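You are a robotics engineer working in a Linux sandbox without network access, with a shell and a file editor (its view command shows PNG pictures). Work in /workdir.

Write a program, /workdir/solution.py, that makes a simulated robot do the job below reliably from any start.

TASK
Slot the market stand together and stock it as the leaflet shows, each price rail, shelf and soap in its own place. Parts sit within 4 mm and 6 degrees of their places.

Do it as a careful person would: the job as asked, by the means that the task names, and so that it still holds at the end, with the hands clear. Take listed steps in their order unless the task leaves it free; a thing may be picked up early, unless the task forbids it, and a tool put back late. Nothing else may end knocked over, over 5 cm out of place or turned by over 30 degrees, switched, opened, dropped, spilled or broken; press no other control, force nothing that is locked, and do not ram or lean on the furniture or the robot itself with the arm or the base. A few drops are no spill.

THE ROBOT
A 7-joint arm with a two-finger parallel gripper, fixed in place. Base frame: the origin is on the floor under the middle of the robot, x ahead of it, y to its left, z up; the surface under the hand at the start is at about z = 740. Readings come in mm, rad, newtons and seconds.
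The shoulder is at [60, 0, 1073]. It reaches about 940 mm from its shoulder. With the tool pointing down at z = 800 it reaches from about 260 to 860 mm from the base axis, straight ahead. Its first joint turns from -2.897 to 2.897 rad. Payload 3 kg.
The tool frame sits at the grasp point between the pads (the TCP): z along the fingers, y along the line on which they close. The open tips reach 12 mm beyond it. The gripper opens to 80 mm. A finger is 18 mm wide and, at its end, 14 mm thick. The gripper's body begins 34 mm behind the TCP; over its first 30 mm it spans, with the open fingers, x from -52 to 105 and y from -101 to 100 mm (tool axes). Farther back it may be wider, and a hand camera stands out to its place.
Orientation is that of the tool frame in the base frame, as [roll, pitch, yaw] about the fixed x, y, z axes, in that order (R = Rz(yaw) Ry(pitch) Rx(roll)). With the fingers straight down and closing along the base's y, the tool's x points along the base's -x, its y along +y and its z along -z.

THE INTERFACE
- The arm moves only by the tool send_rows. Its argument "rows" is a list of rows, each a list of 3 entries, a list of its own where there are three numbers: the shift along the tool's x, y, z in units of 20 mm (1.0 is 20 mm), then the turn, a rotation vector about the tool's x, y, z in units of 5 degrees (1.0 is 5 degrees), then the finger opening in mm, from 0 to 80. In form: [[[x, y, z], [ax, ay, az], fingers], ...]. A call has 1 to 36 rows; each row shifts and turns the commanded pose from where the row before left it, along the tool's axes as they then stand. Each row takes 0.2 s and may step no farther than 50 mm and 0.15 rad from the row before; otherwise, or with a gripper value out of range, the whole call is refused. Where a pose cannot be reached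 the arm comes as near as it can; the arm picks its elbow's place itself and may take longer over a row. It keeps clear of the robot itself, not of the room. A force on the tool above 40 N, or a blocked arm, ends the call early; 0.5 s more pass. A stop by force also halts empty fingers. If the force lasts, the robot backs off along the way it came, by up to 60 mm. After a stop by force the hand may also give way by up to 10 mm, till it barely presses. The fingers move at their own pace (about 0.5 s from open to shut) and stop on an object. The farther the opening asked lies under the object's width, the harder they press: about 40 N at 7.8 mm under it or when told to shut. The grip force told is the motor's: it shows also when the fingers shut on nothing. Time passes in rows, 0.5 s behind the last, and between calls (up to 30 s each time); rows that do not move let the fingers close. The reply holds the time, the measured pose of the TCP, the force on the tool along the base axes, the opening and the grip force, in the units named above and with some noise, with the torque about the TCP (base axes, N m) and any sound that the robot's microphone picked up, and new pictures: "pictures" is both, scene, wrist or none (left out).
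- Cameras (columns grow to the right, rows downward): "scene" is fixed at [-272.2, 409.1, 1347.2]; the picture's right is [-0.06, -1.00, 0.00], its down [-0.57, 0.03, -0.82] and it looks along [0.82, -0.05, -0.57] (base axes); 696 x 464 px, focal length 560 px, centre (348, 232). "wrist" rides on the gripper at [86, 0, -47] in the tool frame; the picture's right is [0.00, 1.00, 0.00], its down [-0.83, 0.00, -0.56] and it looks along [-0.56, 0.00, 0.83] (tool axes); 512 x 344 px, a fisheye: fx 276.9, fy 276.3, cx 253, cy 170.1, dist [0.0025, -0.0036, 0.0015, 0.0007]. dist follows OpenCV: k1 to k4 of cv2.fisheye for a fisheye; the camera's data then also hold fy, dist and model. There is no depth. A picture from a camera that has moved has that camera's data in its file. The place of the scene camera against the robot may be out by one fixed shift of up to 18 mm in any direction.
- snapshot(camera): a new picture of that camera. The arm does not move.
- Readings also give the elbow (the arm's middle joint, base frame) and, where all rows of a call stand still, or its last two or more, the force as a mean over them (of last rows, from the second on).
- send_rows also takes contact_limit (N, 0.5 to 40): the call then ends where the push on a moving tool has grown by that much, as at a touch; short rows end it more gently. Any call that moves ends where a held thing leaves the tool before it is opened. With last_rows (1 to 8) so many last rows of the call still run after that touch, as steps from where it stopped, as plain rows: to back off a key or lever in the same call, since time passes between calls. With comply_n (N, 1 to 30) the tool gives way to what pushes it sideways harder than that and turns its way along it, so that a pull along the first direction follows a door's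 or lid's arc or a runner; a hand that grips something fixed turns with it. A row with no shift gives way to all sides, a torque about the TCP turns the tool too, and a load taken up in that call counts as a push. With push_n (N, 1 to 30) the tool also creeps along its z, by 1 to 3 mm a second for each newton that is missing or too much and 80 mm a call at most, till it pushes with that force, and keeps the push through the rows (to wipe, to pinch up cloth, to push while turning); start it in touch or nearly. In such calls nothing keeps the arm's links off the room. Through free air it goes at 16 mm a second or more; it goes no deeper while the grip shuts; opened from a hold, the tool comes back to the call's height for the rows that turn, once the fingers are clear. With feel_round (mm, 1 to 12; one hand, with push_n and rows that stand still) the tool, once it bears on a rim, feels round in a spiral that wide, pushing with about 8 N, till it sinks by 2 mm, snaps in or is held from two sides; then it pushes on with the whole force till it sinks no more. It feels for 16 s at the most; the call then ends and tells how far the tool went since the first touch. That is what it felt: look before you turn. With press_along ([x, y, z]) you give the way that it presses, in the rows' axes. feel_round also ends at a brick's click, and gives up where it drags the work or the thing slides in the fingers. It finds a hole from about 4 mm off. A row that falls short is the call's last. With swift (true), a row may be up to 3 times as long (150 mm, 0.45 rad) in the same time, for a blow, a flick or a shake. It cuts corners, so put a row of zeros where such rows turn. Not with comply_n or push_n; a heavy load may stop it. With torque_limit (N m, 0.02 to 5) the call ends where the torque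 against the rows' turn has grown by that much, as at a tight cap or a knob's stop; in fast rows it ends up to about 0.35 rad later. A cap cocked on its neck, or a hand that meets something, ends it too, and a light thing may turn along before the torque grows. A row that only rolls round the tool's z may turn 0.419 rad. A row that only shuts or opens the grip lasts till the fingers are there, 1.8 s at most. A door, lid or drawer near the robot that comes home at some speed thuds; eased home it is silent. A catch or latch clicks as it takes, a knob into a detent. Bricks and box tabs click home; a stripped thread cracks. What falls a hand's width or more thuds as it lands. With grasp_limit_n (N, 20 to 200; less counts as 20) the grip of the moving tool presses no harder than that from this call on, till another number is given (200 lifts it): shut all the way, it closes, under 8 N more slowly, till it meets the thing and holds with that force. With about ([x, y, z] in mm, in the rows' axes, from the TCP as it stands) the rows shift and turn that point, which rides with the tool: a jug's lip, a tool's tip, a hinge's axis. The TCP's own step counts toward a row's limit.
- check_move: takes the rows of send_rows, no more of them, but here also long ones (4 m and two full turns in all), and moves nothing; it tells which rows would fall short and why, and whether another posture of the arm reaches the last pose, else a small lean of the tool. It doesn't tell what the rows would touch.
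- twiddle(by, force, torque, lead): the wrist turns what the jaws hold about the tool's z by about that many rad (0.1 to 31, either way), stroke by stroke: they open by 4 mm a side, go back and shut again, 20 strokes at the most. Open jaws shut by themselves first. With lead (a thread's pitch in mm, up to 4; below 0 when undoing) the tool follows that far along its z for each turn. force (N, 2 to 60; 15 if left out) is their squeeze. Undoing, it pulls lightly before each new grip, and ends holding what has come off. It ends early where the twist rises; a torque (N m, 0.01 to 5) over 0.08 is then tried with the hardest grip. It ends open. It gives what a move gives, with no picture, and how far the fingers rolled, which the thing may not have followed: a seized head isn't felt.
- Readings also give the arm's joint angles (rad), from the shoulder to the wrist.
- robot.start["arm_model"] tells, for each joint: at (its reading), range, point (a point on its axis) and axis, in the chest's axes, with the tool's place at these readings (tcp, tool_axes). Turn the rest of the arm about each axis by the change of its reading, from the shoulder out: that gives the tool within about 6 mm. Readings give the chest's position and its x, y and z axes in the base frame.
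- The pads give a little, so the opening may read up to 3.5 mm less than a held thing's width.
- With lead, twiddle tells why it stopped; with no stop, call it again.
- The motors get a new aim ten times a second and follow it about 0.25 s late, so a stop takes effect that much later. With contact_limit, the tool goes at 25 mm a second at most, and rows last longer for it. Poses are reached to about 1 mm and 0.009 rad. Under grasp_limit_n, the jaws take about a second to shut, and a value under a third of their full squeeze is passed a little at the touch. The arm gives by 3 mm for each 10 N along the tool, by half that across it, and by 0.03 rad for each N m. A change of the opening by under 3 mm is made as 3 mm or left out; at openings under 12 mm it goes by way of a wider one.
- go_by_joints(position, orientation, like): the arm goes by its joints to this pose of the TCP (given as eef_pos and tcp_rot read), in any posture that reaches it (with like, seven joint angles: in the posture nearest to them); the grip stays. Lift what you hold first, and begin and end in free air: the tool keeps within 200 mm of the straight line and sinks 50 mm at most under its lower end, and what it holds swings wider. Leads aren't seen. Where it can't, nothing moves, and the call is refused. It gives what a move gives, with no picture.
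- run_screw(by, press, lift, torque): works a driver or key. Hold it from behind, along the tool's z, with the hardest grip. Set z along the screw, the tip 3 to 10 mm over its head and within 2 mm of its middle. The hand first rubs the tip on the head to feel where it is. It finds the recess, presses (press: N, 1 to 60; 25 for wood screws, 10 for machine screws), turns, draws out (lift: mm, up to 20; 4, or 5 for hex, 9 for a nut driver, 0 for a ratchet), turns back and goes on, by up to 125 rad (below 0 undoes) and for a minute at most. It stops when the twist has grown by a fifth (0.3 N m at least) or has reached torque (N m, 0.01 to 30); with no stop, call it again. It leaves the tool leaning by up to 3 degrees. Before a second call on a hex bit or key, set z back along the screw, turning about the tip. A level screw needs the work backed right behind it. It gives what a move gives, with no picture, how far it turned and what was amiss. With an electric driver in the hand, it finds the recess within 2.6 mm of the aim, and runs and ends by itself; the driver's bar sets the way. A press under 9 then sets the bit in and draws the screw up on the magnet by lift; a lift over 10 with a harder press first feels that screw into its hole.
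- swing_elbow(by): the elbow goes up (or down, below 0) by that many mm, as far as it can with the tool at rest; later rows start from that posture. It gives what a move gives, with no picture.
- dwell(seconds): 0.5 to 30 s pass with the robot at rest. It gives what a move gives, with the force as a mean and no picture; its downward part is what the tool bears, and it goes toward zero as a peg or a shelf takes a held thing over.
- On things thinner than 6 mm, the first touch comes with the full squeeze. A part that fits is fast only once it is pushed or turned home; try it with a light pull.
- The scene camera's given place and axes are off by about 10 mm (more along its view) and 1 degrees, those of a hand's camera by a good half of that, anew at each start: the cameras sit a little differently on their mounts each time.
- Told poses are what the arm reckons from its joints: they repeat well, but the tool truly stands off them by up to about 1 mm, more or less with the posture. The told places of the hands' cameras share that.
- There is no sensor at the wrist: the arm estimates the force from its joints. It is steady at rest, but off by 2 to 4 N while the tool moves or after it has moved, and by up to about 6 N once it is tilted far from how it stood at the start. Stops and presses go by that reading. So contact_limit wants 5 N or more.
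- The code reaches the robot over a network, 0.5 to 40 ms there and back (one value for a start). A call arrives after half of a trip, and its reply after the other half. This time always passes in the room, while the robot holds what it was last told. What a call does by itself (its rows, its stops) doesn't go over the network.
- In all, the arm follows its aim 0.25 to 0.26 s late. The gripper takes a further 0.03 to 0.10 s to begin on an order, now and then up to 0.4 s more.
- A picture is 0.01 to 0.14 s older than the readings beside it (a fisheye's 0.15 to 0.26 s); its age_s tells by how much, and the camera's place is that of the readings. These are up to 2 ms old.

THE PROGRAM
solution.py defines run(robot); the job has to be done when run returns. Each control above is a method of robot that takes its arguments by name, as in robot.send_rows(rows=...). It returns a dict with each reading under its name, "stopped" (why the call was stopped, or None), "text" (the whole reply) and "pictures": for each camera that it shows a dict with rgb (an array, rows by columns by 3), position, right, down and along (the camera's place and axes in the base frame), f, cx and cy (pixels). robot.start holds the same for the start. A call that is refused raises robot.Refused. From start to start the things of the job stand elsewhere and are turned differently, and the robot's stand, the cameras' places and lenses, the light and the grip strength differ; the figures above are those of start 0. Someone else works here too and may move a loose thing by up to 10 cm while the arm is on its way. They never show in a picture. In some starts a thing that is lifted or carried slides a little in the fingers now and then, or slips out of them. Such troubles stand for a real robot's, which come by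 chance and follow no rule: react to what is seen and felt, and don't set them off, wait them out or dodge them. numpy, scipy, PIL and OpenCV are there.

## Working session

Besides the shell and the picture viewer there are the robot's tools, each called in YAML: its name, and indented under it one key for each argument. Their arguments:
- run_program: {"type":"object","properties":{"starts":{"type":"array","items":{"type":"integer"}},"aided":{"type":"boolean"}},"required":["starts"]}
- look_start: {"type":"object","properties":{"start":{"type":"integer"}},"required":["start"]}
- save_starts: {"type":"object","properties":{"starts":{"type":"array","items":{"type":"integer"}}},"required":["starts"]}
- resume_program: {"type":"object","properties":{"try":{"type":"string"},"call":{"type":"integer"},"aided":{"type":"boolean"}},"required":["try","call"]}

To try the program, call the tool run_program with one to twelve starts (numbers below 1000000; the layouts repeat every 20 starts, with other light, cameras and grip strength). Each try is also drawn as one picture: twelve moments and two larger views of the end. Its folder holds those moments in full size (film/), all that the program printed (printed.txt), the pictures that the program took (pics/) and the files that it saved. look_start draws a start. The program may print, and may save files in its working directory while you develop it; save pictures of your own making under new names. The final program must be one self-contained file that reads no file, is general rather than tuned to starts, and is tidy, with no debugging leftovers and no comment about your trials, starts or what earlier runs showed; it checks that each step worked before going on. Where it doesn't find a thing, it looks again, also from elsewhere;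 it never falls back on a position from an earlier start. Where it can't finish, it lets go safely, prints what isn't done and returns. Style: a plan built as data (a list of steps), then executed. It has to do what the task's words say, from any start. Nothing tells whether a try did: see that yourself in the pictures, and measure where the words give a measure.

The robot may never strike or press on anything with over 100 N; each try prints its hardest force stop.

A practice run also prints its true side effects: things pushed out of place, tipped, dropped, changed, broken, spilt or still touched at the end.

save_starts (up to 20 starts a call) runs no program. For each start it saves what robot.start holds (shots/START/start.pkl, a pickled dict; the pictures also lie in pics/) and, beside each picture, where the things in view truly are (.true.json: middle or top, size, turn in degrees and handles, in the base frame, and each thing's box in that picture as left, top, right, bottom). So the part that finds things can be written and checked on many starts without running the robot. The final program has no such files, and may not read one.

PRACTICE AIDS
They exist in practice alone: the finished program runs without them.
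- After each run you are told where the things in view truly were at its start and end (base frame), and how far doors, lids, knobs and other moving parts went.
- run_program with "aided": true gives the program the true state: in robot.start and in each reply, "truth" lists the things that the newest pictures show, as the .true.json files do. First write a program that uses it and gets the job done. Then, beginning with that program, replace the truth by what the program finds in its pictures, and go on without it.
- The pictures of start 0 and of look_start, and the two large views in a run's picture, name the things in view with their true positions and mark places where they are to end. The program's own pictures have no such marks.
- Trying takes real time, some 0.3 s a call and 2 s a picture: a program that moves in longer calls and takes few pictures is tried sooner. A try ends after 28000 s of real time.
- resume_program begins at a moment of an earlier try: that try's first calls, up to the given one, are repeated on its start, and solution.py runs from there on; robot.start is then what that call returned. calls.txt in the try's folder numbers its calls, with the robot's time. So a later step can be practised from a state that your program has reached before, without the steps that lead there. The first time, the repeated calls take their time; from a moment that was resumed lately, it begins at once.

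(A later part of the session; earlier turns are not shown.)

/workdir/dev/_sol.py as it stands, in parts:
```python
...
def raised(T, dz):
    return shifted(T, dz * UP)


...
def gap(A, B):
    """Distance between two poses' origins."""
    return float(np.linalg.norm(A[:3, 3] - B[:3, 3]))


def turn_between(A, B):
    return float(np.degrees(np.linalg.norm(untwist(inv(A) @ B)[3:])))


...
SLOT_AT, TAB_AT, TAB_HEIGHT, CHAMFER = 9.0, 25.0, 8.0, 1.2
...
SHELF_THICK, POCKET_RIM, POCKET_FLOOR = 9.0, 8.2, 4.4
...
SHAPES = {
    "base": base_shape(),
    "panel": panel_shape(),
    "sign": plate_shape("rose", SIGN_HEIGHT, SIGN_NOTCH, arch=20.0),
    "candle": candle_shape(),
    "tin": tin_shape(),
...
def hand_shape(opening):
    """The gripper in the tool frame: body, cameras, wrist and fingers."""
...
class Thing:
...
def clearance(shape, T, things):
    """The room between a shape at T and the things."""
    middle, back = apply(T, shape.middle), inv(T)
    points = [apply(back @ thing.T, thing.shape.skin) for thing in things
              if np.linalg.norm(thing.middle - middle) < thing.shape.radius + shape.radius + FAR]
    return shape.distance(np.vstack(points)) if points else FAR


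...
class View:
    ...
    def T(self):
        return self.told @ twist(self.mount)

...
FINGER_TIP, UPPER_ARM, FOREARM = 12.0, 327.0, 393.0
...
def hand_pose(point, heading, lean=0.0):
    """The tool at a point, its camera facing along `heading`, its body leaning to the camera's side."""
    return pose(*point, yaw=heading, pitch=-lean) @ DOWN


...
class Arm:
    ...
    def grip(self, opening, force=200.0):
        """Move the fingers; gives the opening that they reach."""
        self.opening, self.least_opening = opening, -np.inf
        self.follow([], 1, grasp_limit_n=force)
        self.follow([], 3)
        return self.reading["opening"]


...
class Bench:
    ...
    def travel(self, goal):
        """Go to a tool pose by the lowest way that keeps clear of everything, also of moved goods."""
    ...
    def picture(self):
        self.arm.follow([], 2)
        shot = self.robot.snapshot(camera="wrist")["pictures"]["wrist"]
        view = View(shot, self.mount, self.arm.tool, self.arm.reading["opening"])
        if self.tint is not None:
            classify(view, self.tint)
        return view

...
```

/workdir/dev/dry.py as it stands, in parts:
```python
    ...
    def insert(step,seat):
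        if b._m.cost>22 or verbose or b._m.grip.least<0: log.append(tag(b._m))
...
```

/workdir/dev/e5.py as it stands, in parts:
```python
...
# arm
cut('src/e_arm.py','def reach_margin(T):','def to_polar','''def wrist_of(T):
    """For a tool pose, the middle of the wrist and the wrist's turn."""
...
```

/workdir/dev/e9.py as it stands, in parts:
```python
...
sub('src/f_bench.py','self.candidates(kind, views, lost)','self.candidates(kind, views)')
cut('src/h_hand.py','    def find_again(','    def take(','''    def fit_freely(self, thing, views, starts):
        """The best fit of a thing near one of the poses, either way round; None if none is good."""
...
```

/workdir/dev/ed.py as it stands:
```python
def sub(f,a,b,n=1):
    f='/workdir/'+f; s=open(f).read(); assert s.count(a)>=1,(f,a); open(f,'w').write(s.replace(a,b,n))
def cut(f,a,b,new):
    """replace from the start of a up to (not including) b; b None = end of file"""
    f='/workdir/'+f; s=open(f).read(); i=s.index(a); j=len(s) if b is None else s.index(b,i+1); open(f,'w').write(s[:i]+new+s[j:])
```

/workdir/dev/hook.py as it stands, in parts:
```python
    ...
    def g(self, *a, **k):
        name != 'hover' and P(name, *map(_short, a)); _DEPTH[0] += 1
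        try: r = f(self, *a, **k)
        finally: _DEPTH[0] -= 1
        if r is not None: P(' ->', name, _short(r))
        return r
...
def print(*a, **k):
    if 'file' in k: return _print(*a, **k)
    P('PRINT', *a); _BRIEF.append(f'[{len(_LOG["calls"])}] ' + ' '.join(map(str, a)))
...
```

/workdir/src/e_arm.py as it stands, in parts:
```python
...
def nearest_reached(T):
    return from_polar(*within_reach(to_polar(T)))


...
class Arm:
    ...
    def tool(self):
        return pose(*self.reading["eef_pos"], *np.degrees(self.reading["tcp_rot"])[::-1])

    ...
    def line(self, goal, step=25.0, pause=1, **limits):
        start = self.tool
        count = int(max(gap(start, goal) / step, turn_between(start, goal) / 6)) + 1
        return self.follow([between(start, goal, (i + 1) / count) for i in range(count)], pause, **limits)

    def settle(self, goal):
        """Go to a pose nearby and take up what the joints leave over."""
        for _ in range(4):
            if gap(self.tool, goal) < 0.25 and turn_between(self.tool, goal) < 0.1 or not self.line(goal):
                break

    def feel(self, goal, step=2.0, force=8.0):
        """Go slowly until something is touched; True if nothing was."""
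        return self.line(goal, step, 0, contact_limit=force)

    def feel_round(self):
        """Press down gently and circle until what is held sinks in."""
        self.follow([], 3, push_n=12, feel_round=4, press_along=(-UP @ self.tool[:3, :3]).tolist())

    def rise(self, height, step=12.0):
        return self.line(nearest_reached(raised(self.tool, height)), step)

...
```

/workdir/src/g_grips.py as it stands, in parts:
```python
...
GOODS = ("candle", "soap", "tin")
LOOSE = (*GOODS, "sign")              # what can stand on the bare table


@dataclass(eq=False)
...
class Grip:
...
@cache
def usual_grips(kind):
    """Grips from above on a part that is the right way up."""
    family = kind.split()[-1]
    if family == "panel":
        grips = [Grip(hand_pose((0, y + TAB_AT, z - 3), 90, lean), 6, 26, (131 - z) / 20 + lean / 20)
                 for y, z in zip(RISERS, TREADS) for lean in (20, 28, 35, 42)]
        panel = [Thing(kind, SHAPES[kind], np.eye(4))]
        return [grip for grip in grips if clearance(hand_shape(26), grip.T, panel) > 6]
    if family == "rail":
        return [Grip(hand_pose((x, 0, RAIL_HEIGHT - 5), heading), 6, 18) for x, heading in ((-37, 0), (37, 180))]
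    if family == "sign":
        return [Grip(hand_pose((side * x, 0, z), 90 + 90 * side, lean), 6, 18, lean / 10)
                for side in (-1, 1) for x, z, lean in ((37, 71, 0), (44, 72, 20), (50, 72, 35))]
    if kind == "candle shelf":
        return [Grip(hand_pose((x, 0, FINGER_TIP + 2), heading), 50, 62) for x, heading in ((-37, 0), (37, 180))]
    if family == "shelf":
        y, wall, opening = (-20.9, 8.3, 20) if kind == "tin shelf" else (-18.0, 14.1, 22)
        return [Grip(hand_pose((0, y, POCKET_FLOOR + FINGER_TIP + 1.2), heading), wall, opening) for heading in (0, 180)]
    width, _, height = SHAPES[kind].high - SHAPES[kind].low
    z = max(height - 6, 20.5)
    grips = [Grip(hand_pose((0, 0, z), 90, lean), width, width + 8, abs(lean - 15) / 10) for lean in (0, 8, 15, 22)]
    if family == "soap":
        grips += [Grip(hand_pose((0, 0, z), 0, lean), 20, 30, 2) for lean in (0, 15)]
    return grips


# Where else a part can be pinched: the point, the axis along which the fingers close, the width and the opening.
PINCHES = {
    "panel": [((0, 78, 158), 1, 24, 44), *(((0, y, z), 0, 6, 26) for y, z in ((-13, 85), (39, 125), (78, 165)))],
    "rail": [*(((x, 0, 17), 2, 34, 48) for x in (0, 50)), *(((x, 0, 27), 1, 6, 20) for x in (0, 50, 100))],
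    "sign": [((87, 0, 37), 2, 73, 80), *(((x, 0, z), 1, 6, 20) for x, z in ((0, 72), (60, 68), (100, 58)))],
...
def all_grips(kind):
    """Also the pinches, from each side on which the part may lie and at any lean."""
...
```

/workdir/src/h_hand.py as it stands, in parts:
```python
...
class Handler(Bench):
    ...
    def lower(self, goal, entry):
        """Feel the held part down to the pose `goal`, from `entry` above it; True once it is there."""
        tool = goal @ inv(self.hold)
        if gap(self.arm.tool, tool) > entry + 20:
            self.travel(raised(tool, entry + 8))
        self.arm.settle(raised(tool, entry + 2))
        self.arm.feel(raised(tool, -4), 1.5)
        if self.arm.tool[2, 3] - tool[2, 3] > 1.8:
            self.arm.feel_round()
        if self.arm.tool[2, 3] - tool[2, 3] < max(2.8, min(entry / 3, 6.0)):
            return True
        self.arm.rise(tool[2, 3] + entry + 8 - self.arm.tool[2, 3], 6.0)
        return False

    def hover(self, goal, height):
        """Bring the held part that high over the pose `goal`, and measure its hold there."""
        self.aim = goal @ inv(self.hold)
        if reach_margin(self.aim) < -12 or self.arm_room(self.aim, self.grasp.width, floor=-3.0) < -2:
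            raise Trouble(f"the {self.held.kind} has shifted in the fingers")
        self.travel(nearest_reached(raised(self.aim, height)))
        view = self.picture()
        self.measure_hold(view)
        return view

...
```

```bash
cd /workdir; cat src/i_job.py; cat dev/hook.py dev/drops.py dev/inject.py dev/t42.py dev/build.py
```

```text
# ---------------------------------------------------------------- doing the job


# The ways in which a part can rest on the bare table, besides the right way up.
LYING = {"panel": (pose(pitch=90), pose(pitch=-90)), "shelf": (), "soap": (pose(roll=90), pose(pitch=90))}
SEAT_SPARE = -1.3                     # at a seat, whose surroundings are well known, the hand needs less room


class Builder(Handler):
    """Carries out the plan, and makes way where a part can't go to its seat as things stand."""

    def __init__(self, robot):
        super().__init__(robot)
        self.plan = []

    def to_do(self):
        return [step for step in self.plan if step.thing is None]

    def in_its_turn(self, thing):
        """The bench as it will be when a thing's step has come, and the place of the thing's seat then."""
        earlier = list(itertools.takewhile(lambda step: step.kind != thing.kind, self.to_do()))
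        bench, gone = copy.copy(self), {step.kind for step in earlier}
        bench.things = [other for other in self.things if other.seat is not None or other.kind not in gone]
        bench.things += [Thing(step.kind, SHAPES[step.kind], self.base.T @ step.seat, step.seat) for step in earlier]
        seat = self.base.T @ self.to_do()[len(earlier)].seat
        return bench, Place(bench, thing, seat, *bench.loose(ENTRY), spare=SEAT_SPARE)

    def needed_space(self, thing):
        """The stand's parts that are still to come, and the hand where it will take and put them."""
        space = []
        for step in self.to_do():
            part = Thing(step.kind, SHAPES[step.kind], self.base.T @ step.seat)
            if part.family not in LOOSE:
                space += [part, *(Thing("hand", hand_shape(30), other.T @ turn @ grip.T)
                                  for other in (part, *self.loose(ENTRY)) if other.kind == step.kind and other is not thing
                                  for grip in usual_grips(step.kind) for turn in turns_of(step.kind))]
        return space

    def table_spots(self, thing, rest, others):
        """Poses on the bare table for a thing that lies like `rest`, the near and roomy ones first."""
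        shape, turn = thing.shape, 360 if thing.shape.round and rest[2, 2] > 0.5 else 20
        points = np.vstack([apply(other.T, other.shape.skin) for other in others])
        foot = apply(rest, lattice(shape.low, shape.high, 25))
        taken = cKDTree(points[points[:, 2] < foot[:, 2].max() + 10, :2])
        spots = np.array([(*point, yaw) for point in lattice(SHOULDER[:2] - 900, SHOULDER[:2] + 900, 15)
                          if self.on_table(point, 25) for yaw in range(0, 360, turn)])
        feet = apply_each(turned_to(np.eye(4), spots), np.unique(foot * [1, 1, 0], axis=0))[..., :2]
        room = taken.query(feet, distance_upper_bound=50)[0].min(1).clip(max=50) * self.on_table(feet, 15).all(1)
        awkward = (abs(np.linalg.norm(spots[:, :2] - SHOULDER[:2], axis=1) - 560) - 130).clip(min=0)
        cost = 0.5 * np.linalg.norm(spots[:, :2] - thing.middle[:2], axis=1) - 8 * room + 3 * awkward
        spots, chosen = spots[room > 14][np.argsort(cost[room > 14])], []
        while len(spots) and len(chosen) < 60:
            chosen.append(turned_to(rest, spots[:1])[0])
            near = np.linalg.norm(spots[:, :2] - spots[0, :2], axis=1) < 50
            spots = spots[~near | (abs(wrap(spots[:, 2] - spots[0, 2])) > 30)]
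        return chosen

    def free_spots(self, thing, avoid=()):
        """Poses in which a thing can be left: on the panels' rack, in a slot or on the table."""
        shape, others, spots = thing.shape, [*self.besides(thing), *avoid], []
        if thing.family == "sign":
            spots += [self.panel_rack.T @ pose(0, y, 20, 90) for y in (0, -30, 30, -55, 55)]
        if thing.family == "panel":
            spots += [slot @ pose(yaw=turn) for slot in self.slots for turn in (90, -90)]
        if thing.family in ("rail", "sign"):
            spots += [slot @ pose(x) @ shape.laid(pose(pitch=turn), 0)
                      for slot in self.slots for x in (0, -50, 50) for turn in (90, -90)]
        spots = [T for T in spots if clearance(shape, T, [other for other in others if other.family != "rack"]) > 14]
        for turn in (*[np.eye(4)] * (thing.family != "panel"), *LYING.get(thing.family, [pose(roll=90)])):
            spots += self.table_spots(thing, shape.laid(turn, self.table), others)
        return spots

    def shift(self, thing, grips, keep_clear=()):
        """Move a thing toward a spot from which it can go to its seat in its turn; False if there is no way."""
        start, (later, seat) = Place(self, thing, thing.T), self.in_its_turn(thing)
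        if not start.allows(grips):
            return False
        for avoid in ([*keep_clear, *self.needed_space(thing)], keep_clear):
            spots = [Place(self, thing, T, spare=1.5) for T in self.free_spots(thing, avoid)]
            move = route(start, spots, grips,
                         lambda T: link(Place(later, thing, T, spare=2.0), seat, usual_grips(thing.kind)))
            if move:
                self.take(thing, move)
                self.set_down(move.end)
                return True
        return False

    def set_aside(self, thing, keep_clear=()):
        return any(self.shift(thing, grips(thing.kind), keep_clear) for grips in (usual_grips, all_grips))

    def look_at_far_goods(self):
        """Measure more closely the goods that the survey saw only from afar."""
        for thing in self.loose(GOODS):
            if not reachable(thing.kind, toward_robot(thing.T, 1), 20):
                with suppress(Trouble):
                    self.find_again(thing)

    def fetch_stranded(self):
        """Fetch one of the goods that the stand would cut off; False if none needs it or can be had yet."""
        for thing in self.loose(GOODS):
            later = self.in_its_turn(thing)[0]
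            if not Place(later, thing, thing.T, *later.loose(GOODS), spare=2.0).allows(usual_grips(thing.kind)):
                if self.set_aside(thing):
                    return True
        return False

    def clear_way(self, thing, goal, grips):
        """Set aside a thing that keeps the hand from another or from its seat; False if none can be."""
        for families in (LOOSE, ENTRY):
            loose = [other for other in self.loose(families) if other is not thing]
            start, end = Place(self, thing, thing.T, *loose), Place(self, thing, goal, *loose, spare=SEAT_SPARE)
            move = link(start, end, grips) or link(start, start, grips)
            if move:
                tools = [backed(T @ move.grip.T, by) for T in (move.start, move.end) for by in (0, 20)]
                arm = [Thing("hand", hand_shape(round(move.grip.opening)), tool) for tool in tools]
                arm += [Thing("arm", FOREARM_SHAPE, forearm_pose(tool)) for tool in tools]
                room = {other: clearance(other.shape, other.T, arm) for other in loose}
                return any(self.set_aside(other, arm) for other in sorted(room, key=room.get) if room[other] < 6)
        return False

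    def draw_shelf_nearer(self, shelf):
        """Slide a shelf along its bars until the hand can reach down on it."""
        if not self.measure(shelf, [self.look_at(shelf.middle)]):
            self.find_again(shelf)
        T, others = toward_robot(shelf.T), [thing for thing in self.besides(shelf) if thing.family != "rack"]
        distance = 5
        while (not reachable(shelf.kind, T @ pose(y=-distance), 14)
               and clearance(shelf.shape, T @ pose(y=-distance - 5), others) > 5 and distance < 110):
            distance += 5
        pocket = min(POCKETS[shelf.kind.split()[0]], key=abs)
        self.drag(shelf, T @ pose(pocket, -3, POCKET_FLOOR + 1.1), 0, distance + 6)
        shelf.T = T @ pose(y=-distance)

    def place_base(self):
        """Choose the stand's front, and draw the base nearer if a seat is out of reach."""
        def pull_needed(T):
            along = toward_robot(T)[:3, 1]
            return next((d for d in range(0, 70, 5) if all(
                reachable(step.kind, shifted(T, -d * along) @ step.seat, 10) for step in self.plan)), 70)

        def cost(T):
            aside = abs(wrap(yaw_of(T) + 90 - bearing_of(T[:3, 3])))
            blocked = sum(not Place(self, Thing(step.kind, SHAPES[step.kind], T), T @ step.seat, *self.loose(), spare=SEAT_SPARE)
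                          .allows(usual_grips(step.kind)) for step in self.plan)
            return aside / 5 + pull_needed(T) + 5 * blocked + 500 * (aside > 115)

        self.move_stand(min((self.base.T @ pose(yaw=turn) for turn in (0, 180)), key=cost))
        distance = pull_needed(self.base.T)
        if distance:
            T = toward_robot(self.base.T)
            after = Thing("base", self.base.shape, shifted(self.base.T, -distance * T[:3, 1]))
            for thing in self.loose():
                if clearance(thing.shape, thing.T, [after]) < 8:
                    self.set_aside(thing, [after])
            self.measure_stand([self.look_at(self.base.middle)])
            T = toward_robot(self.base.T)
            depth = apply(inv(T) @ self.base.T, self.base.shape.skin)[:, 1].max()
            self.drag(self.base, T @ pose(0, depth + 13, 9), 80, distance + 7)
            self.move_stand(shifted(self.base.T, -distance * T[:3, 1]))
            self.measure_stand([self.look_at(self.base.middle)])

    def put_in(self, step, thing, move):
        seat = inv(self.base.T) @ move.end
        self.take(thing, move)
        self.insert(step, seat)
        step.thing, thing.seat, thing.T = thing, seat, self.base.T @ seat
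        self.check([step], [self.look_at(thing.middle, 25, 55, 260)])

    def attempt(self, step):
        """Put a step's part in its seat, or do the next thing that this needs."""
        if step.kind in self.missing:
            self.find_kit([])
        if len(self.stand()) == 1:
            self.place_base()
        if step.kind.split()[-1] not in GOODS and self.fetch_stranded():
            return
        part = Thing(step.kind, SHAPES[step.kind], self.base.T @ step.seat)
        in_seat = [thing for thing in self.loose(ENTRY) if clearance(part.shape, part.T, [thing]) < 1]
        if any(self.set_aside(thing, [part]) for thing in in_seat if thing.kind != step.kind):
            return
        things = [thing for thing in in_seat or self.loose(ENTRY) if thing.kind == step.kind]
        seats = {thing: Place(self, thing, part.T, spare=SEAT_SPARE) for thing in things}
        for grips in (usual_grips(step.kind), all_grips(step.kind)):
            moves = {thing: link(Place(self, thing, thing.T), seats[thing], grips) for thing in things}
            for thing in sorted(filter(moves.get, things), key=lambda thing: moves[thing].cost):
                return self.put_in(step, thing, moves[thing])
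            for thing in things:
                if thing.family == "shelf" and thing.level and not reachable(thing.kind, toward_robot(thing.T), 4):
                    return self.draw_shelf_nearer(thing)
                seat_free = seats[thing].allows(usual_grips(step.kind))
                if seat_free and self.shift(thing, grips) or self.clear_way(thing, part.T, grips):
                    return
        for thing in things:
            self.find_again(thing)
        raise Trouble(f"the {step.kind} can't be reached" if things else f"no {step.kind} is to be seen")

    def check(self, steps, views):
        """Take back the steps whose parts the views don't show in their seats."""
        self.measure_stand(views)
        for step in steps:
            if not self.sits(step.thing, views):
                print(f"The {step.kind} doesn't sit right.")
                step.thing = None

    def put_back(self):
        """Leave the held part where it came from, or else wherever its hold allows."""
        thing, grip = self.held, Grip(inv(self.hold), self.grasp.width, self.grasp.opening, least=0.5)
        for T in [thing.T] * thing.level + self.free_spots(thing):
            cost, spot = Place(self, thing, T).way(grip)
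            if cost < np.inf:
                return self.set_down(spot)
        self.lay_down()
        self.find_again(thing)

    def lay_down(self):
        """Lower the held part until it meets something, and let go."""
        self.arm.feel(raised(self.arm.tool, self.table - self.held.shape.lowest(self.arm.tool @ self.hold) - 5), 4.0, 6.0)
        self.let_go()

    def recover(self):
        """Get the hand free after trouble, and see where its part has gone."""
        thing = self.held
        if thing and self.arm.empty:
            self.held, thing.T = None, self.arm.tool @ self.hold
            self.arm.grip(self.grasp.opening)
            self.arm.rise(40)
            return self.find_again(thing)
        if self.aim is not None:
            self.shunned.append(self.aim)
        self.arm.rise(20, 6.0)
        if thing:
            self.put_back()

    def carry_out(self):
        """Do the first step that isn't done, until all are and a last look confirms it."""
        troubled, tries = False, {step: 0 for step in self.plan}
        while troubled or self.to_do():
            step = next(iter(self.to_do()), self.plan[-1])
            tries[step] += 1
            if tries[step] > 20:
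                raise Trouble(f"the {step.kind} can't be put in place")
            try:
                if troubled:
                    self.recover()
                else:
                    self.attempt(step)
                troubled, self.aim = False, None
                if not self.to_do():
                    self.check(self.plan, [self.look_at(self.base.middle + 90 * UP, turn, 55, 330) for turn in (-25, 25)])
            except Trouble as trouble:
                print(f"{step.kind}: {trouble}")
                troubled = True

    def withdraw(self):
        """Set down what is still held, and take the hand clear."""
        if self.held and not self.arm.empty:
            self.lay_down()
        self.held, self.arm.least_opening = None, -np.inf
        self.arm.rise(60)
        self.travel(from_polar(450, to_polar(self.arm.tool)[1], TABLE + 380, 0, 0, 0))


def run(robot):
    builder = Builder(robot)
    try:
        builder.plan = make_plan(*builder.read_leaflet(builder.survey()))
        builder.look_at_far_goods()
        builder.carry_out()
    except Trouble as trouble:
        print(f"Giving up: {trouble}")
    with suppress(Trouble):
        builder.withdraw()
    undone = [f"{step.kind} ({step.place})" for step in builder.to_do()]
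    if builder.plan and not undone:
        print("The stand is built and stocked.")
    else:
        print("Not done:", ", ".join(undone) or "the whole stand")


# ======== dev hook (not in the final program)
import pickle, time, traceback, functools, io
np.set_printoptions(precision=2, suppress=True, linewidth=200)
_LOG = {'views': [], 'fits': [], 'calls': []}
_OUT = io.StringIO(); _B = [None]; _DEPTH = [0]; _BRIEF = []
def P(*a):
    t = _B[0].arm.reading.get('time_s', 0) if _B[0] else 0
    print(f'[{len(_LOG["calls"])} {t:.0f}s]' + ' ' * _DEPTH[0], *a, file=_OUT)
def _d(T): return np.r_[T[:3, 3], Rotation.from_matrix(T[:3, :3]).as_euler('xyz', degrees=True)]
def _short(a):
    if isinstance(a, (Thing, Step)): return a.kind
    if isinstance(a, Move): return f'{a.cost:.1f} {_short(a.grip)} {_short(a.start)}->{_short(a.end)}'
    if isinstance(a, (list, tuple)) and len(a) and isinstance(a[0], Grip): return f'{len(a)} grips'
    if isinstance(a, Grip): return 'grip' + str(_d(a.T @ DOWN).round())
    if isinstance(a, np.ndarray) and a.shape == (4, 4): return str(_d(a).round(1))
    if isinstance(a, View): return f'v{a.n}'
    if isinstance(a, (list, tuple)): return '[' + ','.join(_short(x) for x in a[:8]) + ']'
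    return str(a)
def _trace(cls, name):
    f = getattr(cls, name)
    @functools.wraps(f)
    def g(self, *a, **k):
        name != 'hover' and P(name, *map(_short, a)); _DEPTH[0] += 1
        try: r = f(self, *a, **k)
        finally: _DEPTH[0] -= 1
        if r is not None: P(' ->', name, _short(r))
        return r
    setattr(cls, name, g)
for _n in TRACE:
    if hasattr(Builder, _n): _trace(Builder, _n)
_fit = fit_widely
def fit_widely(views, shape, T, sigma, span, others=(), about=None):
    r = _fit(views, shape, T, sigma, span, others, about)
    if _B[0].plan or len(shape.boxes) == 1 and not shape.paint:
        name = next((n for n, s in SHAPES.items() if s is shape), 'stand')
        hand = np.allclose(views[0].tool, np.eye(4))
        piv = pivot_of(shape, T) if about is None else about; D = inv(piv) @ r.T @ inv(T) @ piv
        P(f'fit#{len(_LOG["fits"])}', name, 'HELD' if hand else '', _short(views), f'share {r.share:.2f} n {r.count} moved', _d(D).round(1))
        _LOG['fits'].append(dict(name=name, views=[v.n for v in views], hand=hand, T0=T, T=r.T, sigma=sigma, span=span, k=dict(about=about), share=r.share, D=_d(D),
                                 shape=(shape.boxes, shape.edges.astype(np.float32)) if name == 'stand' else None, others=[(o.kind, o.T.copy(), o.shape.boxes) for o in others]))
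    return r
_SHOTS = open('shots.pkl', 'wb')
def _keep(shot):
    at = _SHOTS.tell(); pickle.dump(dict(shot), _SHOTS); _SHOTS.flush(); return {'at': at, 'model': shot.get('model')}
_scene = Bench.scene
def _scene2(self, shot=None):
    v = _scene(self, shot); v.n = len(_LOG['views']); _LOG['views'].append((_keep(shot or self.robot.shot), v.tool, v.opening, len(_LOG['calls']))); return v
Bench.scene = _scene2
_round = Arm.feel_round
def _round2(self):
    t0 = self.tool; s0 = self.reading['time_s']; _round(self)
    P('ROUND', (self.tool - t0)[:3, 3].round(1), 'rot', round(turn_between(self.tool, t0), 1), f"{self.reading['time_s'] - s0:.0f}s", str(self.reading['stopped'])[17:70])
Arm.feel_round = _round2
_pic = Bench.picture
def _picture(self):
    v = _pic(self); v.n = len(_LOG['views']); _LOG['views'].append((_keep(self.robot.shot), v.tool, v.opening, len(_LOG['calls']))); return v
Bench.picture = _picture
_feel = Arm.feel
def _feel2(self, goal, *a, **k):
    t0 = self.tool; r = _feel(self, goal, *a, **k)
    P('feel free' if r else 'feel TOUCH', 'end-goal', (self.tool[:3, 3] - goal[:3, 3]).round(1), 'F', self.reading['force']); return r
Arm.feel = _feel2
_grip = Arm.grip
def _grip2(self, *a, **k):
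    r = _grip(self, *a, **k)
    if a[0] == 0: P('grip', a, '->', r, self.reading['finger_force'], 'F', self.reading['force'])
    return r
Arm.grip = _grip2
class _Proxy:
    def __init__(s, r): s.r = r; s.start = r.start; s.Refused = r.Refused
    def __getattr__(s, n):
        def call(**k):
            r = getattr(s.r, n)(**k)
            _LOG['calls'].append((n, k, {x: y for x, y in r.items() if x != 'pictures'}))
            if n == 'snapshot':
                s.shot = dict(r['pictures'][k['camera']])
            else:
                txt = r.get('text', '')
                if r.get('stopped') and 'contact_limit' not in k and 'feel_round' not in k or 'out of reach' in txt or 'sound' in txt.lower() or 'heard' in txt.lower():
                    P('!!', r.get('stopped'), '|', ' '.join(l for l in txt.splitlines() if any(w in l.lower() for w in ('reach', 'sound', 'heard', 'stop')))[:300])
            return r
        return call
_init = Builder.__init__
def _init2(self, robot): _init(self, robot); _B[0] = self
Builder.__init__ = _init2
_print = print
def print(*a, **k):
    if 'file' in k: return _print(*a, **k)
    P('PRINT', *a); _BRIEF.append(f'[{len(_LOG["calls"])}] ' + ' '.join(map(str, a)))
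_place = Builder.place_base
def _place2(self):
    _LOG.setdefault('survey', [(t.kind, t.T.copy(), t.seat, t.shape.boxes if t.kind == 'rack' else None) for t in self.things]); P('missing', self.missing); _place(self)
Builder.place_base = _place2
_run = run
def run(robot):
    t0 = time.time()
    try: _run(_Proxy(robot))
    except Exception:
        P(traceback.format_exc()); _BRIEF.append(traceback.format_exc()[-500:])
    b = _B[0]
    _LOG.update(scene_mount=b.scene_mount, mount=b.mount, tint=b.tint, table=b.table, things=[(t.kind, t.T, t.seat, t.shape.boxes if t.kind == 'rack' else None) for t in b.things], outline=b.outline and b.outline.points[b.outline.vertices], scene=robot.start['pictures']['scene'])
    pickle.dump(_LOG, open('log.pkl', 'wb')); open('trace.txt', 'w').write(_OUT.getvalue())
    _print('\n'.join(_BRIEF[:6] + _BRIEF[6:][-1:])[:700]); _print(f'done {sum(s.thing is not None for s in b.plan)}/17 calls {len(_LOG["calls"])} pics {len(_LOG["views"])} real {time.time() - t0:.0f}s cpu {time.process_time():.0f}s mem {__import__("resource").getrusage(0).ru_maxrss >> 10}')
DROPS = {3: [('tin rail', .3), ('soap rail', .5)], 4: [('sign', .3)], 5: [('panel', .3)], 6: [('candle', .3), ('green soap', .3), ('tin', .3)],
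         9: [('tin shelf', .3), ('soap shelf', .5), ('candle shelf', .2)], 12: [('pink soap', .2), ('blue soap', .4), ('tin', .2)]}

# ======== dev only: drops on purpose, to practise recovery.  DROPS[layout] = [(kind, share of the carry)]
_LAYOUTS = np.array([[605.0, 392.0], [557.0, 427.0], [469.0, 479.0], [499.0, 488.0], [463.0, 392.0], [533.0, 413.0], [559.0, 326.0], [602.0, 519.0], [494.0, 492.0], [496.0, 421.0], [765.0, -9.0], [497.0, 524.0], [539.0, 379.0], [552.0, 489.0], [511.0, 445.0], [619.0, 481.0], [696.0, 331.0], [435.0, 544.0], [783.0, -132.0], [540.0, 526.0]])
_getattr = _Proxy.__getattr__
def _inject(s, n):
    call = _getattr(s, n)
    if n != 'send_rows': return call
    if not _B[0] or not _B[0].base: return call
    if 'todo' not in s.__dict__:
        s.todo = list(DROPS.get(int(np.linalg.norm(_LAYOUTS - _B[0].base.T[:2, 3], axis=1).argmin()), []))
    def rows_call(**k):
        b = _B[0]; rows = k['rows']
        hit = [d for d in s.todo if b.held and d[0] == b.held.kind]
        if hit and len(rows) > 7 and 'contact_limit' not in k:
            s.todo.remove(hit[0]); i = int(hit[0][1] * (len(rows) - 2))
            P('INJECT', hit[0], i, len(rows))
            call(rows=[r if j < i else [r[0], r[1], min(80, b.grasp.width + 8)] for j, r in enumerate(rows[:i + 2])], pictures='none')
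            return call(rows=[[[0, 0, 0], [0, 0, 0], 0]] * 4, pictures='none')
        return call(**k)
    return rows_call
_Proxy.__getattr__ = _inject
from state import *
import time
ims=[]
def test(run,kind,call):
    G=Log(run); b=rebuild(G)
    ths=[t for t in b.things if t.kind==kind]
    th=ths[0] if ths else Thing(kind,SHAPES[kind],np.eye(4))
    ns=[i for i,v in enumerate(G.L['views']) if v[3]>call and v[0].get('model')=='fisheye'][:3]
    views=[G.view(n) for n in ns]; t0=time.time()
    starts=search_freely([unexplained(v,b.besides(th)) for v in views],th.shape,b.table,lambda s:b.on_table(s,-60)); t1=time.time()
    print(run,ns,[desc(T).round().tolist() for T in starts[:3]])
    fit=b.fit_freely(th,views,starts)
    if fit: b.note_pose(th,views,fit); print('  ',desc(fit.T),f'{fit.share:.2f}',fit.count,th.level,desc(th.T))
    print(f'   {t1-t0:.1f}s {time.time()-t1:.1f}s')
    for v in views: ims.append(overlay(v,[(th.shape,fit.T if fit else starts[0],b.besides(th))],sc=1))
if __name__=='__main__':
  test('012_start33','tin shelf',290); test('011_start28','soap shelf',424); test('010_start5','sign',621); test('011_start23','soap shelf',333)
  mont(ims,'/workdir/v/show.png',3,1)
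import glob,sys
src=''.join(open(f).read() for f in sorted(glob.glob('/workdir/src/*.py')))
if 'final' not in sys.argv:
    src+='\nTRACE='+repr('survey find_kit read_leaflet place_base attempt take insert sits lower set_aside set_down drag draw_shelf_nearer shift clear_way put_back lay_down straighten_arm find_stand find_again recover inspect press_home right_up'.split())+'\n'+open('/workdir/dev/hook.py').read()
    for a in sys.argv[1:]: src+='\n'+open(a).read()
open('/workdir/solution.py','w').write(src.rstrip()+'\n')
compile(src,'solution.py','exec'); print(len(src.splitlines()),'lines')
```

```bash
cd /workdir/dev; cat t43.py; python t43.py 2>&1 | tail -70; cat state.py; cat show.py | head -70
```

```text
import glob,re,sys
for d in sorted(glob.glob('/workdir/runs/01[1-9]_*')+glob.glob('/workdir/runs/02*')):
    if len(sys.argv)>1 and sys.argv[1] not in d: continue
    try: lines=open(d+'/trace.txt').read().splitlines()
    except: continue
    ev=[]; n=0; kind=None; tg=0
    for l in lines:
        t=re.match(r'\[(\d+) (\d+)s\]',l)
        if not t: continue
        m=re.search(r'\] +take ([a-z ]+?) (grip|\d)',l)
        if m: kind=m.group(1)
        if 'grip (0, ' in l: n+=1; tg=int(t.group(2))
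        if 'held thing left' in l: ev.append(f'DROP#{n} {kind} +{int(t.group(2))-tg}s c{t.group(1)}')
        m=re.search(r'fit#(\d+) ([a-z ]+) HELD.*share (\S+).*moved \[(.*)\]',l)
        if m:
            v=[float(x) for x in m.group(4).split()]
            if max(abs(v[0]),abs(v[2]))>4.5 or abs(v[4])>4: ev.append(f'slide#{n} {kind} +{int(t.group(2))-tg}s f{m.group(1)} {m.group(3)} x{v[0]} z{v[2]} p{v[4]}')
    if ev: print(d[-11:],n,'|'.join(ev[:5]))
011_start23 8 DROP#8 soap shelf +2s c328
011_start28 10 DROP#6 soap rail +0s c268|slide#7 soap rail +7s f56 0.93 x-1.6 z4.8 p0.0|DROP#10 soap shelf +2s c419
012_start29 18 slide#1 panel +9s f3 0.85 x4.1 z11.8 p0.5
012_start33 7 DROP#7 tin shelf +2s c285
012_start34 19 slide#2 panel +5s f11 0.92 x7.9 z15.6 p0.2|DROP#6 candle rail +2s c250|slide#7 candle rail +8s f85 0.78 x7.6 z-11.1 p2.2
012_start37 19 slide#12 candle +14s f89 0.91 x1.0 z0.1 p-4.8|slide#19 tin +7s f160 0.76 x-10.3 z6.9 p-2.8
014_start33 19 DROP#4 tin rail +0s c160|slide#5 tin rail +8s f30 0.82 x1.1 z12.9 p2.4|slide#13 candle +10s f94 0.89 x-3.1 z2.7 p4.4
014_start38 20 DROP#13 candle +0s c550
014_start39 18 slide#11 candle +13s f84 0.96 x-2.6 z2.4 p4.5|slide#12 candle +8s f90 0.95 x2.9 z-2.1 p-5.4|slide#12 candle +14s f92 1.00 x-2.4 z2.5 p4.8
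014_start40 11 slide#7 tin shelf +13s f69 0.60 x-0.6 z-2.5 p9.6
014_start41 19 slide#1 panel +9s f9 0.91 x10.3 z16.7 p-3.8
014_start44 9 DROP#8 tin shelf +2s c323|DROP#9 tin shelf +2s c370
014_start46 14 DROP#7 tin shelf +0s c283|slide#8 tin shelf +20s f56 0.87 x-1.4 z-0.5 p5.0
"""Rebuild a Builder from a run's final log."""
import sys; sys.path.insert(0,'/workdir/dev')
from show import *
class R: start={'eef_pos':[400,300,1000],'tcp_rot':[np.pi,0,np.pi],'opening':80}
def rebuild(G,key='things'):
    b=Builder(R); L=G.L; b.table=L['table']; b.tint=L['tint']; b.mount=G.mount; b.outline=ConvexHull(L['outline'])
    prev=None
    for k,T,seat,bx in L[key]:
        sh=SHAPES[k] if k!='rack' else block(*(bx[0,1]-bx[0,0]))
        b.things.append(Thing(k,sh,T,seat))
    b.panel_rack=next((t for t in b.things if t.kind=='rack' and t.shape.high[2]==20),None); b.base=b.things[0]; b.plan=make_plan(('tin','soap','candle'),SOAPS)
    for s in b.plan:
        for t in b.things:
            if t.kind==s.kind and t.seat is not None and gap(t.seat,s.seat)<1: s.thing=t
    return b
def plot(b,extra=(),name='/workdir/v/show.png'):
    im=np.full((900,900,3),255,np.uint8); c=b.base.T[:2,3]
    def px(p): return np.c_[450-(p[:,1]-c[1])*.75,450-(p[:,0]-c[0])*.75].astype(np.int32)
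    cv2.polylines(im,[px(b.outline.points[b.outline.vertices])],True,(200,100,0),1)
    cv2.circle(im,tuple(px(SHOULDER[None])[0]),int(804*.75),(0,200,0),1)
    for t,col in [(t,(0,0,0)) for t in b.things]+[(t,(0,0,255)) for t in extra]:
        for u in px(apply(t.T,t.shape.skin)): cv2.circle(im,tuple(u),0,col,-1)
        if t.kind not in('rack','hand'): cv2.putText(im,t.kind,tuple(px(t.middle[None])[0]),0,0.4,(255,0,0),1)
    cv2.imwrite(name,im)
"""python dev/show.py RUN [fN | vN | fN:x0,y0,x1,y1]... -> v/show.png   (fN/gN: first/last view's overlay of fit N; vN: plain view)"""
import sys,glob,pickle
sys.path.insert(0,'/workdir/dev')
from core import *
class Log:
    def __init__(s,run):
        s.dir=sorted(glob.glob(f'/workdir/runs/{run}*'))[0]; s.L=pickle.load(open(s.dir+'/log.pkl','rb')); s.mount=s.L['mount']; s._v={}
    def shot(s,shot):
        if 'at' not in shot: return shot
        with open(s.dir+'/shots.pkl','rb') as f: f.seek(shot['at']); return pickle.load(f)
    def view(s,n):
        if n not in s._v:
            shot,tool,op,call=s.L['views'][n]; shot=s.shot(shot); w=shot.get('model')=='fisheye'; v=View(shot,s.mount if w else s.L['scene_mount'],tool,op); classify(v,s.L['tint'] if w else table_tint([v])); v.n=n; s._v[n]=v
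        return s._v[n]
    def fit(s,n):
        f=s.L['fits'][n]
        shape=SHAPES[f['name']] if f['name']!='stand' else Shape(f['shape'][0],f['shape'][1].astype(float))
        views=[s.view(i).from_tool() if f['hand'] else s.view(i) for i in f['views']]
        others=[Thing(k,Shape(b,np.zeros((0,6,3))),T) for k,T,b in f['others']]
        return f,shape,views,others
if __name__=='__main__':
    G=Log(sys.argv[1]); ims=[]; cols=2; sc=2
    for a in sys.argv[2:]:
        if a.startswith('c='): cols=int(a[2:]); continue
        if a.startswith('s='): sc=int(a[2:]); continue
        crop=None
        if ':' in a: a,c=a.split(':'); crop=[int(x) for x in c.split(',')]
        if a[0]=='v': im=overlay(G.view(int(a[1:])),[],sc=sc,crop=crop)
        else:
            f,shape,views,others=G.fit(int(a[1:])); im=overlay(views[0 if a[0]=='f' else -1],[(shape,f['T'],others)],sc=sc,crop=crop)
        cv2.putText(im,a,(5,20),0,0.7,(0,255,255),2); ims.append(im)
    mont(ims,'/workdir/v/show.png',min(cols,len(ims)),1)
```

```bash
cd /workdir/dev; cat ed.py; cat dry.py; cat crop.py; cat > e11.py <<'EOF'
from ed import *
s=open('../src/g_grips.py').read()
a=s.index('@cache\ndef usual_grips'); b=s.index('# Where else a part can be pinched')
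s=s[:a]+'''@cache
def usual_grips(kind):
    """Grips from above on a part that is the right way up; the deeper ones hold it better if it slides."""
    family, (width, _, height) = kind.split()[-1], SHAPES[kind].high - SHAPES[kind].low
    if family == "panel":
        grips = [Grip(hand_pose((0, y + TAB_AT, z - 3), 90, lean), 6, 26, (131 - z) / 20 + lean / 20)
                 for y, z in zip(RISERS, TREADS) for lean in (20, 28, 35, 42)]
    elif family == "rail":
        grips = [Grip(hand_pose((x, 0, z), heading), 6, opening, cost)
                 for x, heading in ((-37, 0), (37, 180)) for z, opening, cost in ((22, 14, 0), (29, 18, SHALLOW))]
    elif family == "sign":
        grips = [Grip(hand_pose((side * x, 0, z - depth), 90 + 90 * side, lean), 6, 18, lean / 10 + SHALLOW * (not depth))
                 for side in (-1, 1) for x, z, lean in ((37, 71, 0), (44, 72, 20), (50, 72, 35)) for depth in (14, 0)]
    elif kind == "candle shelf":
        grips = [Grip(hand_pose((x, 0, FINGER_TIP + z), heading), 50, 62, cost)
                 for x, heading in ((-37, 0), (37, 180)) for z, cost in ((-11, 0), (2, SHALLOW))]
    elif family == "shelf":
        y, wall, opening = (-20.9, 8.3, 20) if kind == "tin shelf" else (-18.0, 14.1, 22)
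        return [Grip(hand_pose((0, y, POCKET_FLOOR + FINGER_TIP + 1.2), heading), wall, opening) for heading in (0, 180)]
    else:
        depths = (20.5, 0), (height - 16, 0), (height - 6, SHALLOW)
        grips = [Grip(hand_pose((0, 0, z), 90, lean), width, width + 8, abs(lean - 15) / 10 + cost)
                 for lean in (0, 8, 15, 22) for z, cost in (depths[:1] if family == "tin" else depths[1:])]
        if family == "soap":
            grips += [Grip(hand_pose((0, 0, z), 0, lean), 20, 30, 2 + cost) for lean in (0, 15) for z, cost in depths[1:]]
    part = [Thing(kind, SHAPES[kind], np.eye(4))]
    return [grip for grip in grips if clearance(hand_shape(max(26, round(grip.width) + 20)), grip.T, part) > 6]


'''+s[b:]
s=s.replace('''LOOSE = (*GOODS, "sign")              # what can stand on the bare table
''','''LOOSE = (*GOODS, "sign")              # what can stand on the bare table
SHALLOW = 6.0                         # the cost of a shallow grip
''')
open('../src/g_grips.py','w').write(s)
EOF
python e11.py; python - <<'EOF'
import sys; sys.path.insert(0,'/workdir/dev')
from core import *
for k in ('panel','tin rail','sign','candle shelf','tin shelf','candle','tin','pink soap'):
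    print(k,len(usual_grips(k)),len(all_grips(k)),[ (g.T[:3,3].round().tolist(), round(g.cost,1)) for g in usual_grips(k)][:12])
EOF
```

```text
def sub(f,a,b,n=1):
    f='/workdir/'+f; s=open(f).read(); assert s.count(a)>=1,(f,a); open(f,'w').write(s.replace(a,b,n))
def cut(f,a,b,new):
    """replace from the start of a up to (not including) b; b None = end of file"""
    f='/workdir/'+f; s=open(f).read(); i=s.index(a); j=len(s) if b is None else s.index(b,i+1); open(f,'w').write(s[:i]+new+s[j:])
"""Dry run of the planner on the surveyed state of logged runs: python dry.py RUN..."""
from state import *
import time
def dry(b,verbose=False):
    log=[]
    def take(thing,move):
        thing.T=move.start
        if thing.level and b.in_slot(thing.shape,thing.T): b.slots.append(upright(thing.T,b.table+RACK_FLOOR)@pose(yaw=90*(thing.kind=='panel')))
        b._t=thing; b._m=move
    def tag(m): 
        lean=np.degrees(np.arccos(-(m.start@m.grip.T)[2,2])); return f"{b._t.kind}({m.cost:.0f},L{lean:.0f},r{np.linalg.norm(m.start[:2,3]-SHOULDER[:2]):.0f})"
    def set_down(spot):
        b._t.T=spot; b._t.level=spot[2,2]>.99 or not b.in_slot(b._t.shape,spot); log.append('ASIDE '+tag(b._m)+str(desc(spot).round()))
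    def insert(step,seat):
        if b._m.cost>22 or verbose or b._m.grip.least<0: log.append(tag(b._m))
    b.take=take; b.set_down=set_down; b.insert=insert; b.check=lambda *a:None; b.look_at=lambda *a:None
    b.measure=lambda *a:True; b.measure_stand=lambda *a:True; b.find_kit=lambda *a:None
    b.drag=lambda t,tip,o,d:log.append(f'DRAG {t.kind} {d}')
    for i in range(40):
        if not b.to_do(): break
        try: b.attempt(b.to_do()[0])
        except Trouble as e: log.append(f'FAIL {e}'); break
    return log
if __name__=='__main__':
  for run in sys.argv[1:]:
    G=Log(run); b=rebuild(G,'survey'); b.missing=[]; t0=time.time()
    log=dry(b); print(run,f'{time.time()-t0:.0f}s left',len(b.to_do()),' | '.join(log),flush=True)
"""python dev/crop.py RUN:FIT[:viewindex] ... -> v/show.png, crops centred on the fitted thing (raw | overlay)"""
from state import *
ims=[]; Gs={}; cols=4; raw=True
for a in sys.argv[1:]:
    if a.startswith('c='): cols=int(a[2:]); continue
    if a=='noraw': raw=False; continue
    run,n,*i=a.split(':'); G=Gs.setdefault(run,None) or Log(run); Gs[run]=G
    f,shape,views,others=G.fit(int(n)); v=views[int(i[0]) if i else -1]
    uv=v.project(apply(f['T'],shape.skin)); c=(uv.min(0)+uv.max(0))/2; h=int(max(abs(uv-c).max()*1.3,22))
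    sc=max(1,int(round(160/h)))
    for items in ([[]] if raw else [])+[[(shape,f['T'],others)]]:
        im=overlay(v,items,sc=sc); im=cv2.copyMakeBorder(im,2000,2000,2000,2000,0)
        x,y=(c*sc+2000).astype(int); im=cv2.resize(im[y-h*sc:y+h*sc,x-h*sc:x+h*sc],(320,320),interpolation=cv2.INTER_AREA)
        cv2.putText(im,a[-10:],(3,14),0,0.5,(0,255,255),1); ims.append(im)
mont(ims,'/workdir/v/show.png',min(cols,len(ims)),1)
panel 11 84 [([0.0, -65.0, 48.0], 5.0), ([0.0, -65.0, 48.0], 5.4), ([0.0, -65.0, 48.0], 5.8), ([0.0, -65.0, 48.0], 6.1), ([0.0, -13.0, 88.0], 3.0), ([0.0, -13.0, 88.0], 3.4), ([0.0, -13.0, 88.0], 3.8), ([0.0, -13.0, 88.0], 4.1), ([0.0, 39.0, 128.0], 1.4), ([0.0, 39.0, 128.0], 1.8), ([0.0, 39.0, 128.0], 2.1)]
tin rail 4 112 [([-37.0, 0.0, 22.0], 0), ([-37.0, 0.0, 29.0], 6.0), ([37.0, 0.0, 22.0], 0), ([37.0, 0.0, 29.0], 6.0)]
sign 10 89 [([-37.0, 0.0, 57.0], 0.0), ([-37.0, 0.0, 71.0], 6.0), ([-44.0, 0.0, 58.0], 2.0), ([-44.0, 0.0, 72.0], 8.0), ([-50.0, 0.0, 72.0], 9.5), ([37.0, 0.0, 57.0], 0.0), ([37.0, 0.0, 71.0], 6.0), ([44.0, 0.0, 58.0], 2.0), ([44.0, 0.0, 72.0], 8.0), ([50.0, 0.0, 72.0], 9.5)]
candle shelf 4 88 [([-37.0, 0.0, 1.0], 0), ([-37.0, 0.0, 14.0], 6.0), ([37.0, 0.0, 1.0], 0), ([37.0, 0.0, 14.0], 6.0)]
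tin shelf 2 86 [([0.0, -21.0, 18.0], 0.0), ([0.0, -21.0, 18.0], 0.0)]
candle 8 120 [([0.0, 0.0, 28.0], 1.5), ([0.0, 0.0, 38.0], 7.5), ([0.0, 0.0, 28.0], 0.7), ([0.0, 0.0, 38.0], 6.7), ([0.0, 0.0, 28.0], 0.0), ([0.0, 0.0, 38.0], 6.0), ([0.0, 0.0, 28.0], 0.7), ([0.0, 0.0, 38.0], 6.7)]
tin 4 116 [([0.0, 0.0, 20.0], 1.5), ([0.0, 0.0, 20.0], 0.7), ([0.0, 0.0, 20.0], 0.0), ([0.0, 0.0, 20.0], 0.7)]
pink soap 12 192 [([0.0, 0.0, 30.0], 1.5), ([0.0, 0.0, 40.0], 7.5), ([0.0, 0.0, 30.0], 0.7), ([0.0, 0.0, 40.0], 6.7), ([0.0, 0.0, 30.0], 0.0), ([0.0, 0.0, 40.0], 6.0), ([0.0, 0.0, 30.0], 0.7), ([0.0, 0.0, 40.0], 6.7), ([0.0, 0.0, 30.0], 2), ([0.0, 0.0, 40.0], 8.0), ([0.0, 0.0, 30.0], 2), ([0.0, 0.0, 40.0], 8.0)]
```

```bash
cd /workdir/dev; cat > e12.py <<'EOF'
from ed import *
cut('src/g_grips.py','    elif kind == "candle shelf":','    part = [Thing(kind','''    elif kind == "candle shelf":
        grips = [Grip(hand_pose((x, 0, FINGER_TIP + 2), heading), 50, 62) for x, heading in ((-37, 0), (37, 180))]
    elif family == "shelf":
        y, wall, opening = (-20.9, 8.3, 20) if kind == "tin shelf" else (-18.0, 14.1, 22)
        return [Grip(hand_pose((0, y, POCKET_FLOOR + FINGER_TIP + 1.2), heading), wall, opening) for heading in (0, 180)]
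    else:
        heights = [(20.5, 0)] if family == "tin" else [(height - 16, 0), (height - 6, SHALLOW)]
        grips = [Grip(hand_pose((0, 0, z), 90, lean), width, width + 8, abs(lean - 15) / 10 + cost)
                 for lean in (0, 8, 15, 22) for z, cost in heights]
        if family == "soap":
            grips += [Grip(hand_pose((0, 0, z), 0, lean), 20, 30, 2 + cost) for lean in (0, 15) for z, cost in heights]
''')
# guarded last approach
sub('src/e_arm.py','''    def settle(self, goal):
        """Go to a pose nearby and take up what the joints leave over."""
        for _ in range(4):
            if gap(self.tool, goal) < 0.25 and turn_between(self.tool, goal) < 0.1 or not self.line(goal):
                break
''','''    def settle(self, goal):
        """Go to a pose nearby and take up what the joints leave over; False if something is in the way."""
        for _ in range(4):
            if gap(self.tool, goal) < 0.25 and turn_between(self.tool, goal) < 0.1:
                break
            if not self.line(goal, 5.0, contact_limit=12.0):
                return False
        return True
''')
sub('src/h_hand.py','''        self.arm.settle(raised(tool, entry + 2))
        self.arm.feel(raised(tool, -4), 1.5)
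        if self.arm.tool[2, 3] - tool[2, 3] > 1.8:
            self.arm.feel_round()
        if self.arm.tool[2, 3] - tool[2, 3] < max(2.8, min(entry / 3, 6.0)):
            return True
        self.arm.rise(tool[2, 3] + entry + 8 - self.arm.tool[2, 3], 6.0)
''','''        if self.arm.settle(raised(tool, entry + 2)):
            self.arm.feel(raised(tool, -4), 1.5)
            if self.arm.tool[2, 3] - tool[2, 3] > 1.8:
                self.arm.feel_round()
            if self.arm.tool[2, 3] - tool[2, 3] < max(2.8, min(entry / 3, 6.0)):
                return True
        self.arm.rise(max(8.0, tool[2, 3] + entry + 8 - self.arm.tool[2, 3]), 6.0)
''')
sub('src/h_hand.py','''        self.travel(nearest_reached(raised(self.aim, height)))
        view = self.picture()
''','''        tool = nearest_reached(raised(self.aim, height))
        if gap(self.arm.tool, tool) > 60:
            self.travel(tool)
        elif not self.arm.feel(tool, 5.0, 12.0):
            self.arm.rise(10)
        view = self.picture()
''')
EOF
python e12.py; sed -i 's/if b._m.cost>22 or verbose or b._m.grip.least<0: log.append(tag(b._m))/log.append(b._t.kind[:1]+b._t.family[:2]+str(int(b._m.grip.T[2,3]))+("" if b._m.cost<28 and b._m.grip.least>0 else tag(b._m)))/' dry.py; time python dry.py 014_start33 014_start39 014_start40 014_start41 014_start38 012_start35 012_start36
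```

```text
014_start33 9s left 0 ppa128 | ppa128 | ASIDE sign(6,L20,r696)[ 804.  429.  760.    0.    0. -116.] | tra29 | sra29 | cra29 | tsh17 | ssh17 | csh14 | ssi58 | cca27 | cca27 | gso30 | pso40 | bso40 | tti20 | tti20 | tti20
014_start39 8s left 0 DRAG base 17 | ppa128 | ppa128 | ASIDE sign(6,L20,r676)[ 776.  458.  760.    0.    0. -128.] | tra29 | sra29 | cra29 | tsh17 | DRAG soap shelf 81 | ssh17 | csh14 | ssi58 | cca27 | cca27 | gso30 | pso40 | bso40 | tti20 | tti20 | tti20
014_start40 11s left 0 ASIDE candle(14,L30,r862)[210. 495. 741.   0.   0. -60.] | ppa128 | ppa128 | ASIDE sign(4,L0,r676)[843. 274. 761.   0.   0.  29.] | tra29 | sra29 | cra29 | tsh17 | ssh17 | csh14 | ssi57 | cca27 | cca27 | gso40 | pso40 | bso40 | tti20 | tti20 | tti20
014_start41 11s left 0 ppa128 | ASIDE candle(21,L30,r864)[780. 135. 742.   0.   0. -90.] | ppa128 | ASIDE sign(3,L0,r614)[767. 316. 762.   0.   0.  51.] | tra29 | sra29 | cra29 | tsh17 | ssh17 | csh14 | ssi57 | cca27 | cca27 | gso30 | pso40 | bso40 | tti20 | tti20 | tti20
014_start38 10s left 0 ASIDE pink soap(4,L15,r551)[540.  90. 740.   0.   0. -20.] | DRAG base 32 | ppa128 | ppa128 | ASIDE sign(6,L20,r728)[ 835. -432.  760.    0.    0.  -28.] | tra29 | sra29 | cra29 | tsh17 | DRAG soap shelf 36 | ssh17 | csh14 | ssi58 | cca27 | cca27 | gso30 | pso40 | bso40 | tti20 | tti20 | tti20
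012_start35 9s left 0 DRAG base 42 | ppa128 | ppa128 | ASIDE sign(4,L0,r642)[779. 298. 761.   0.   0.  18.] | tra29 | sra29 | cra29 | tsh17 | ssh17 | csh14 | ssi57 | cca27 | cca27 | gso40 | pso40 | bso40 | tti20 | tti20 | tti20
012_start36 9s left 0 ppa128 | ppa88 | ASIDE sign(5,L0,r789)[495. 285. 740.   0.   0. 100.] | tra22 | sra22 | cra29 | tsh17 | ssh17 | csh14 | ssi57 | cca27 | cca27 | gso40 | pso40 | bso40 | tti20 | tti20 | tti20
real	1m8.030s
user	1m2.658s
sys	0m5.510s
```

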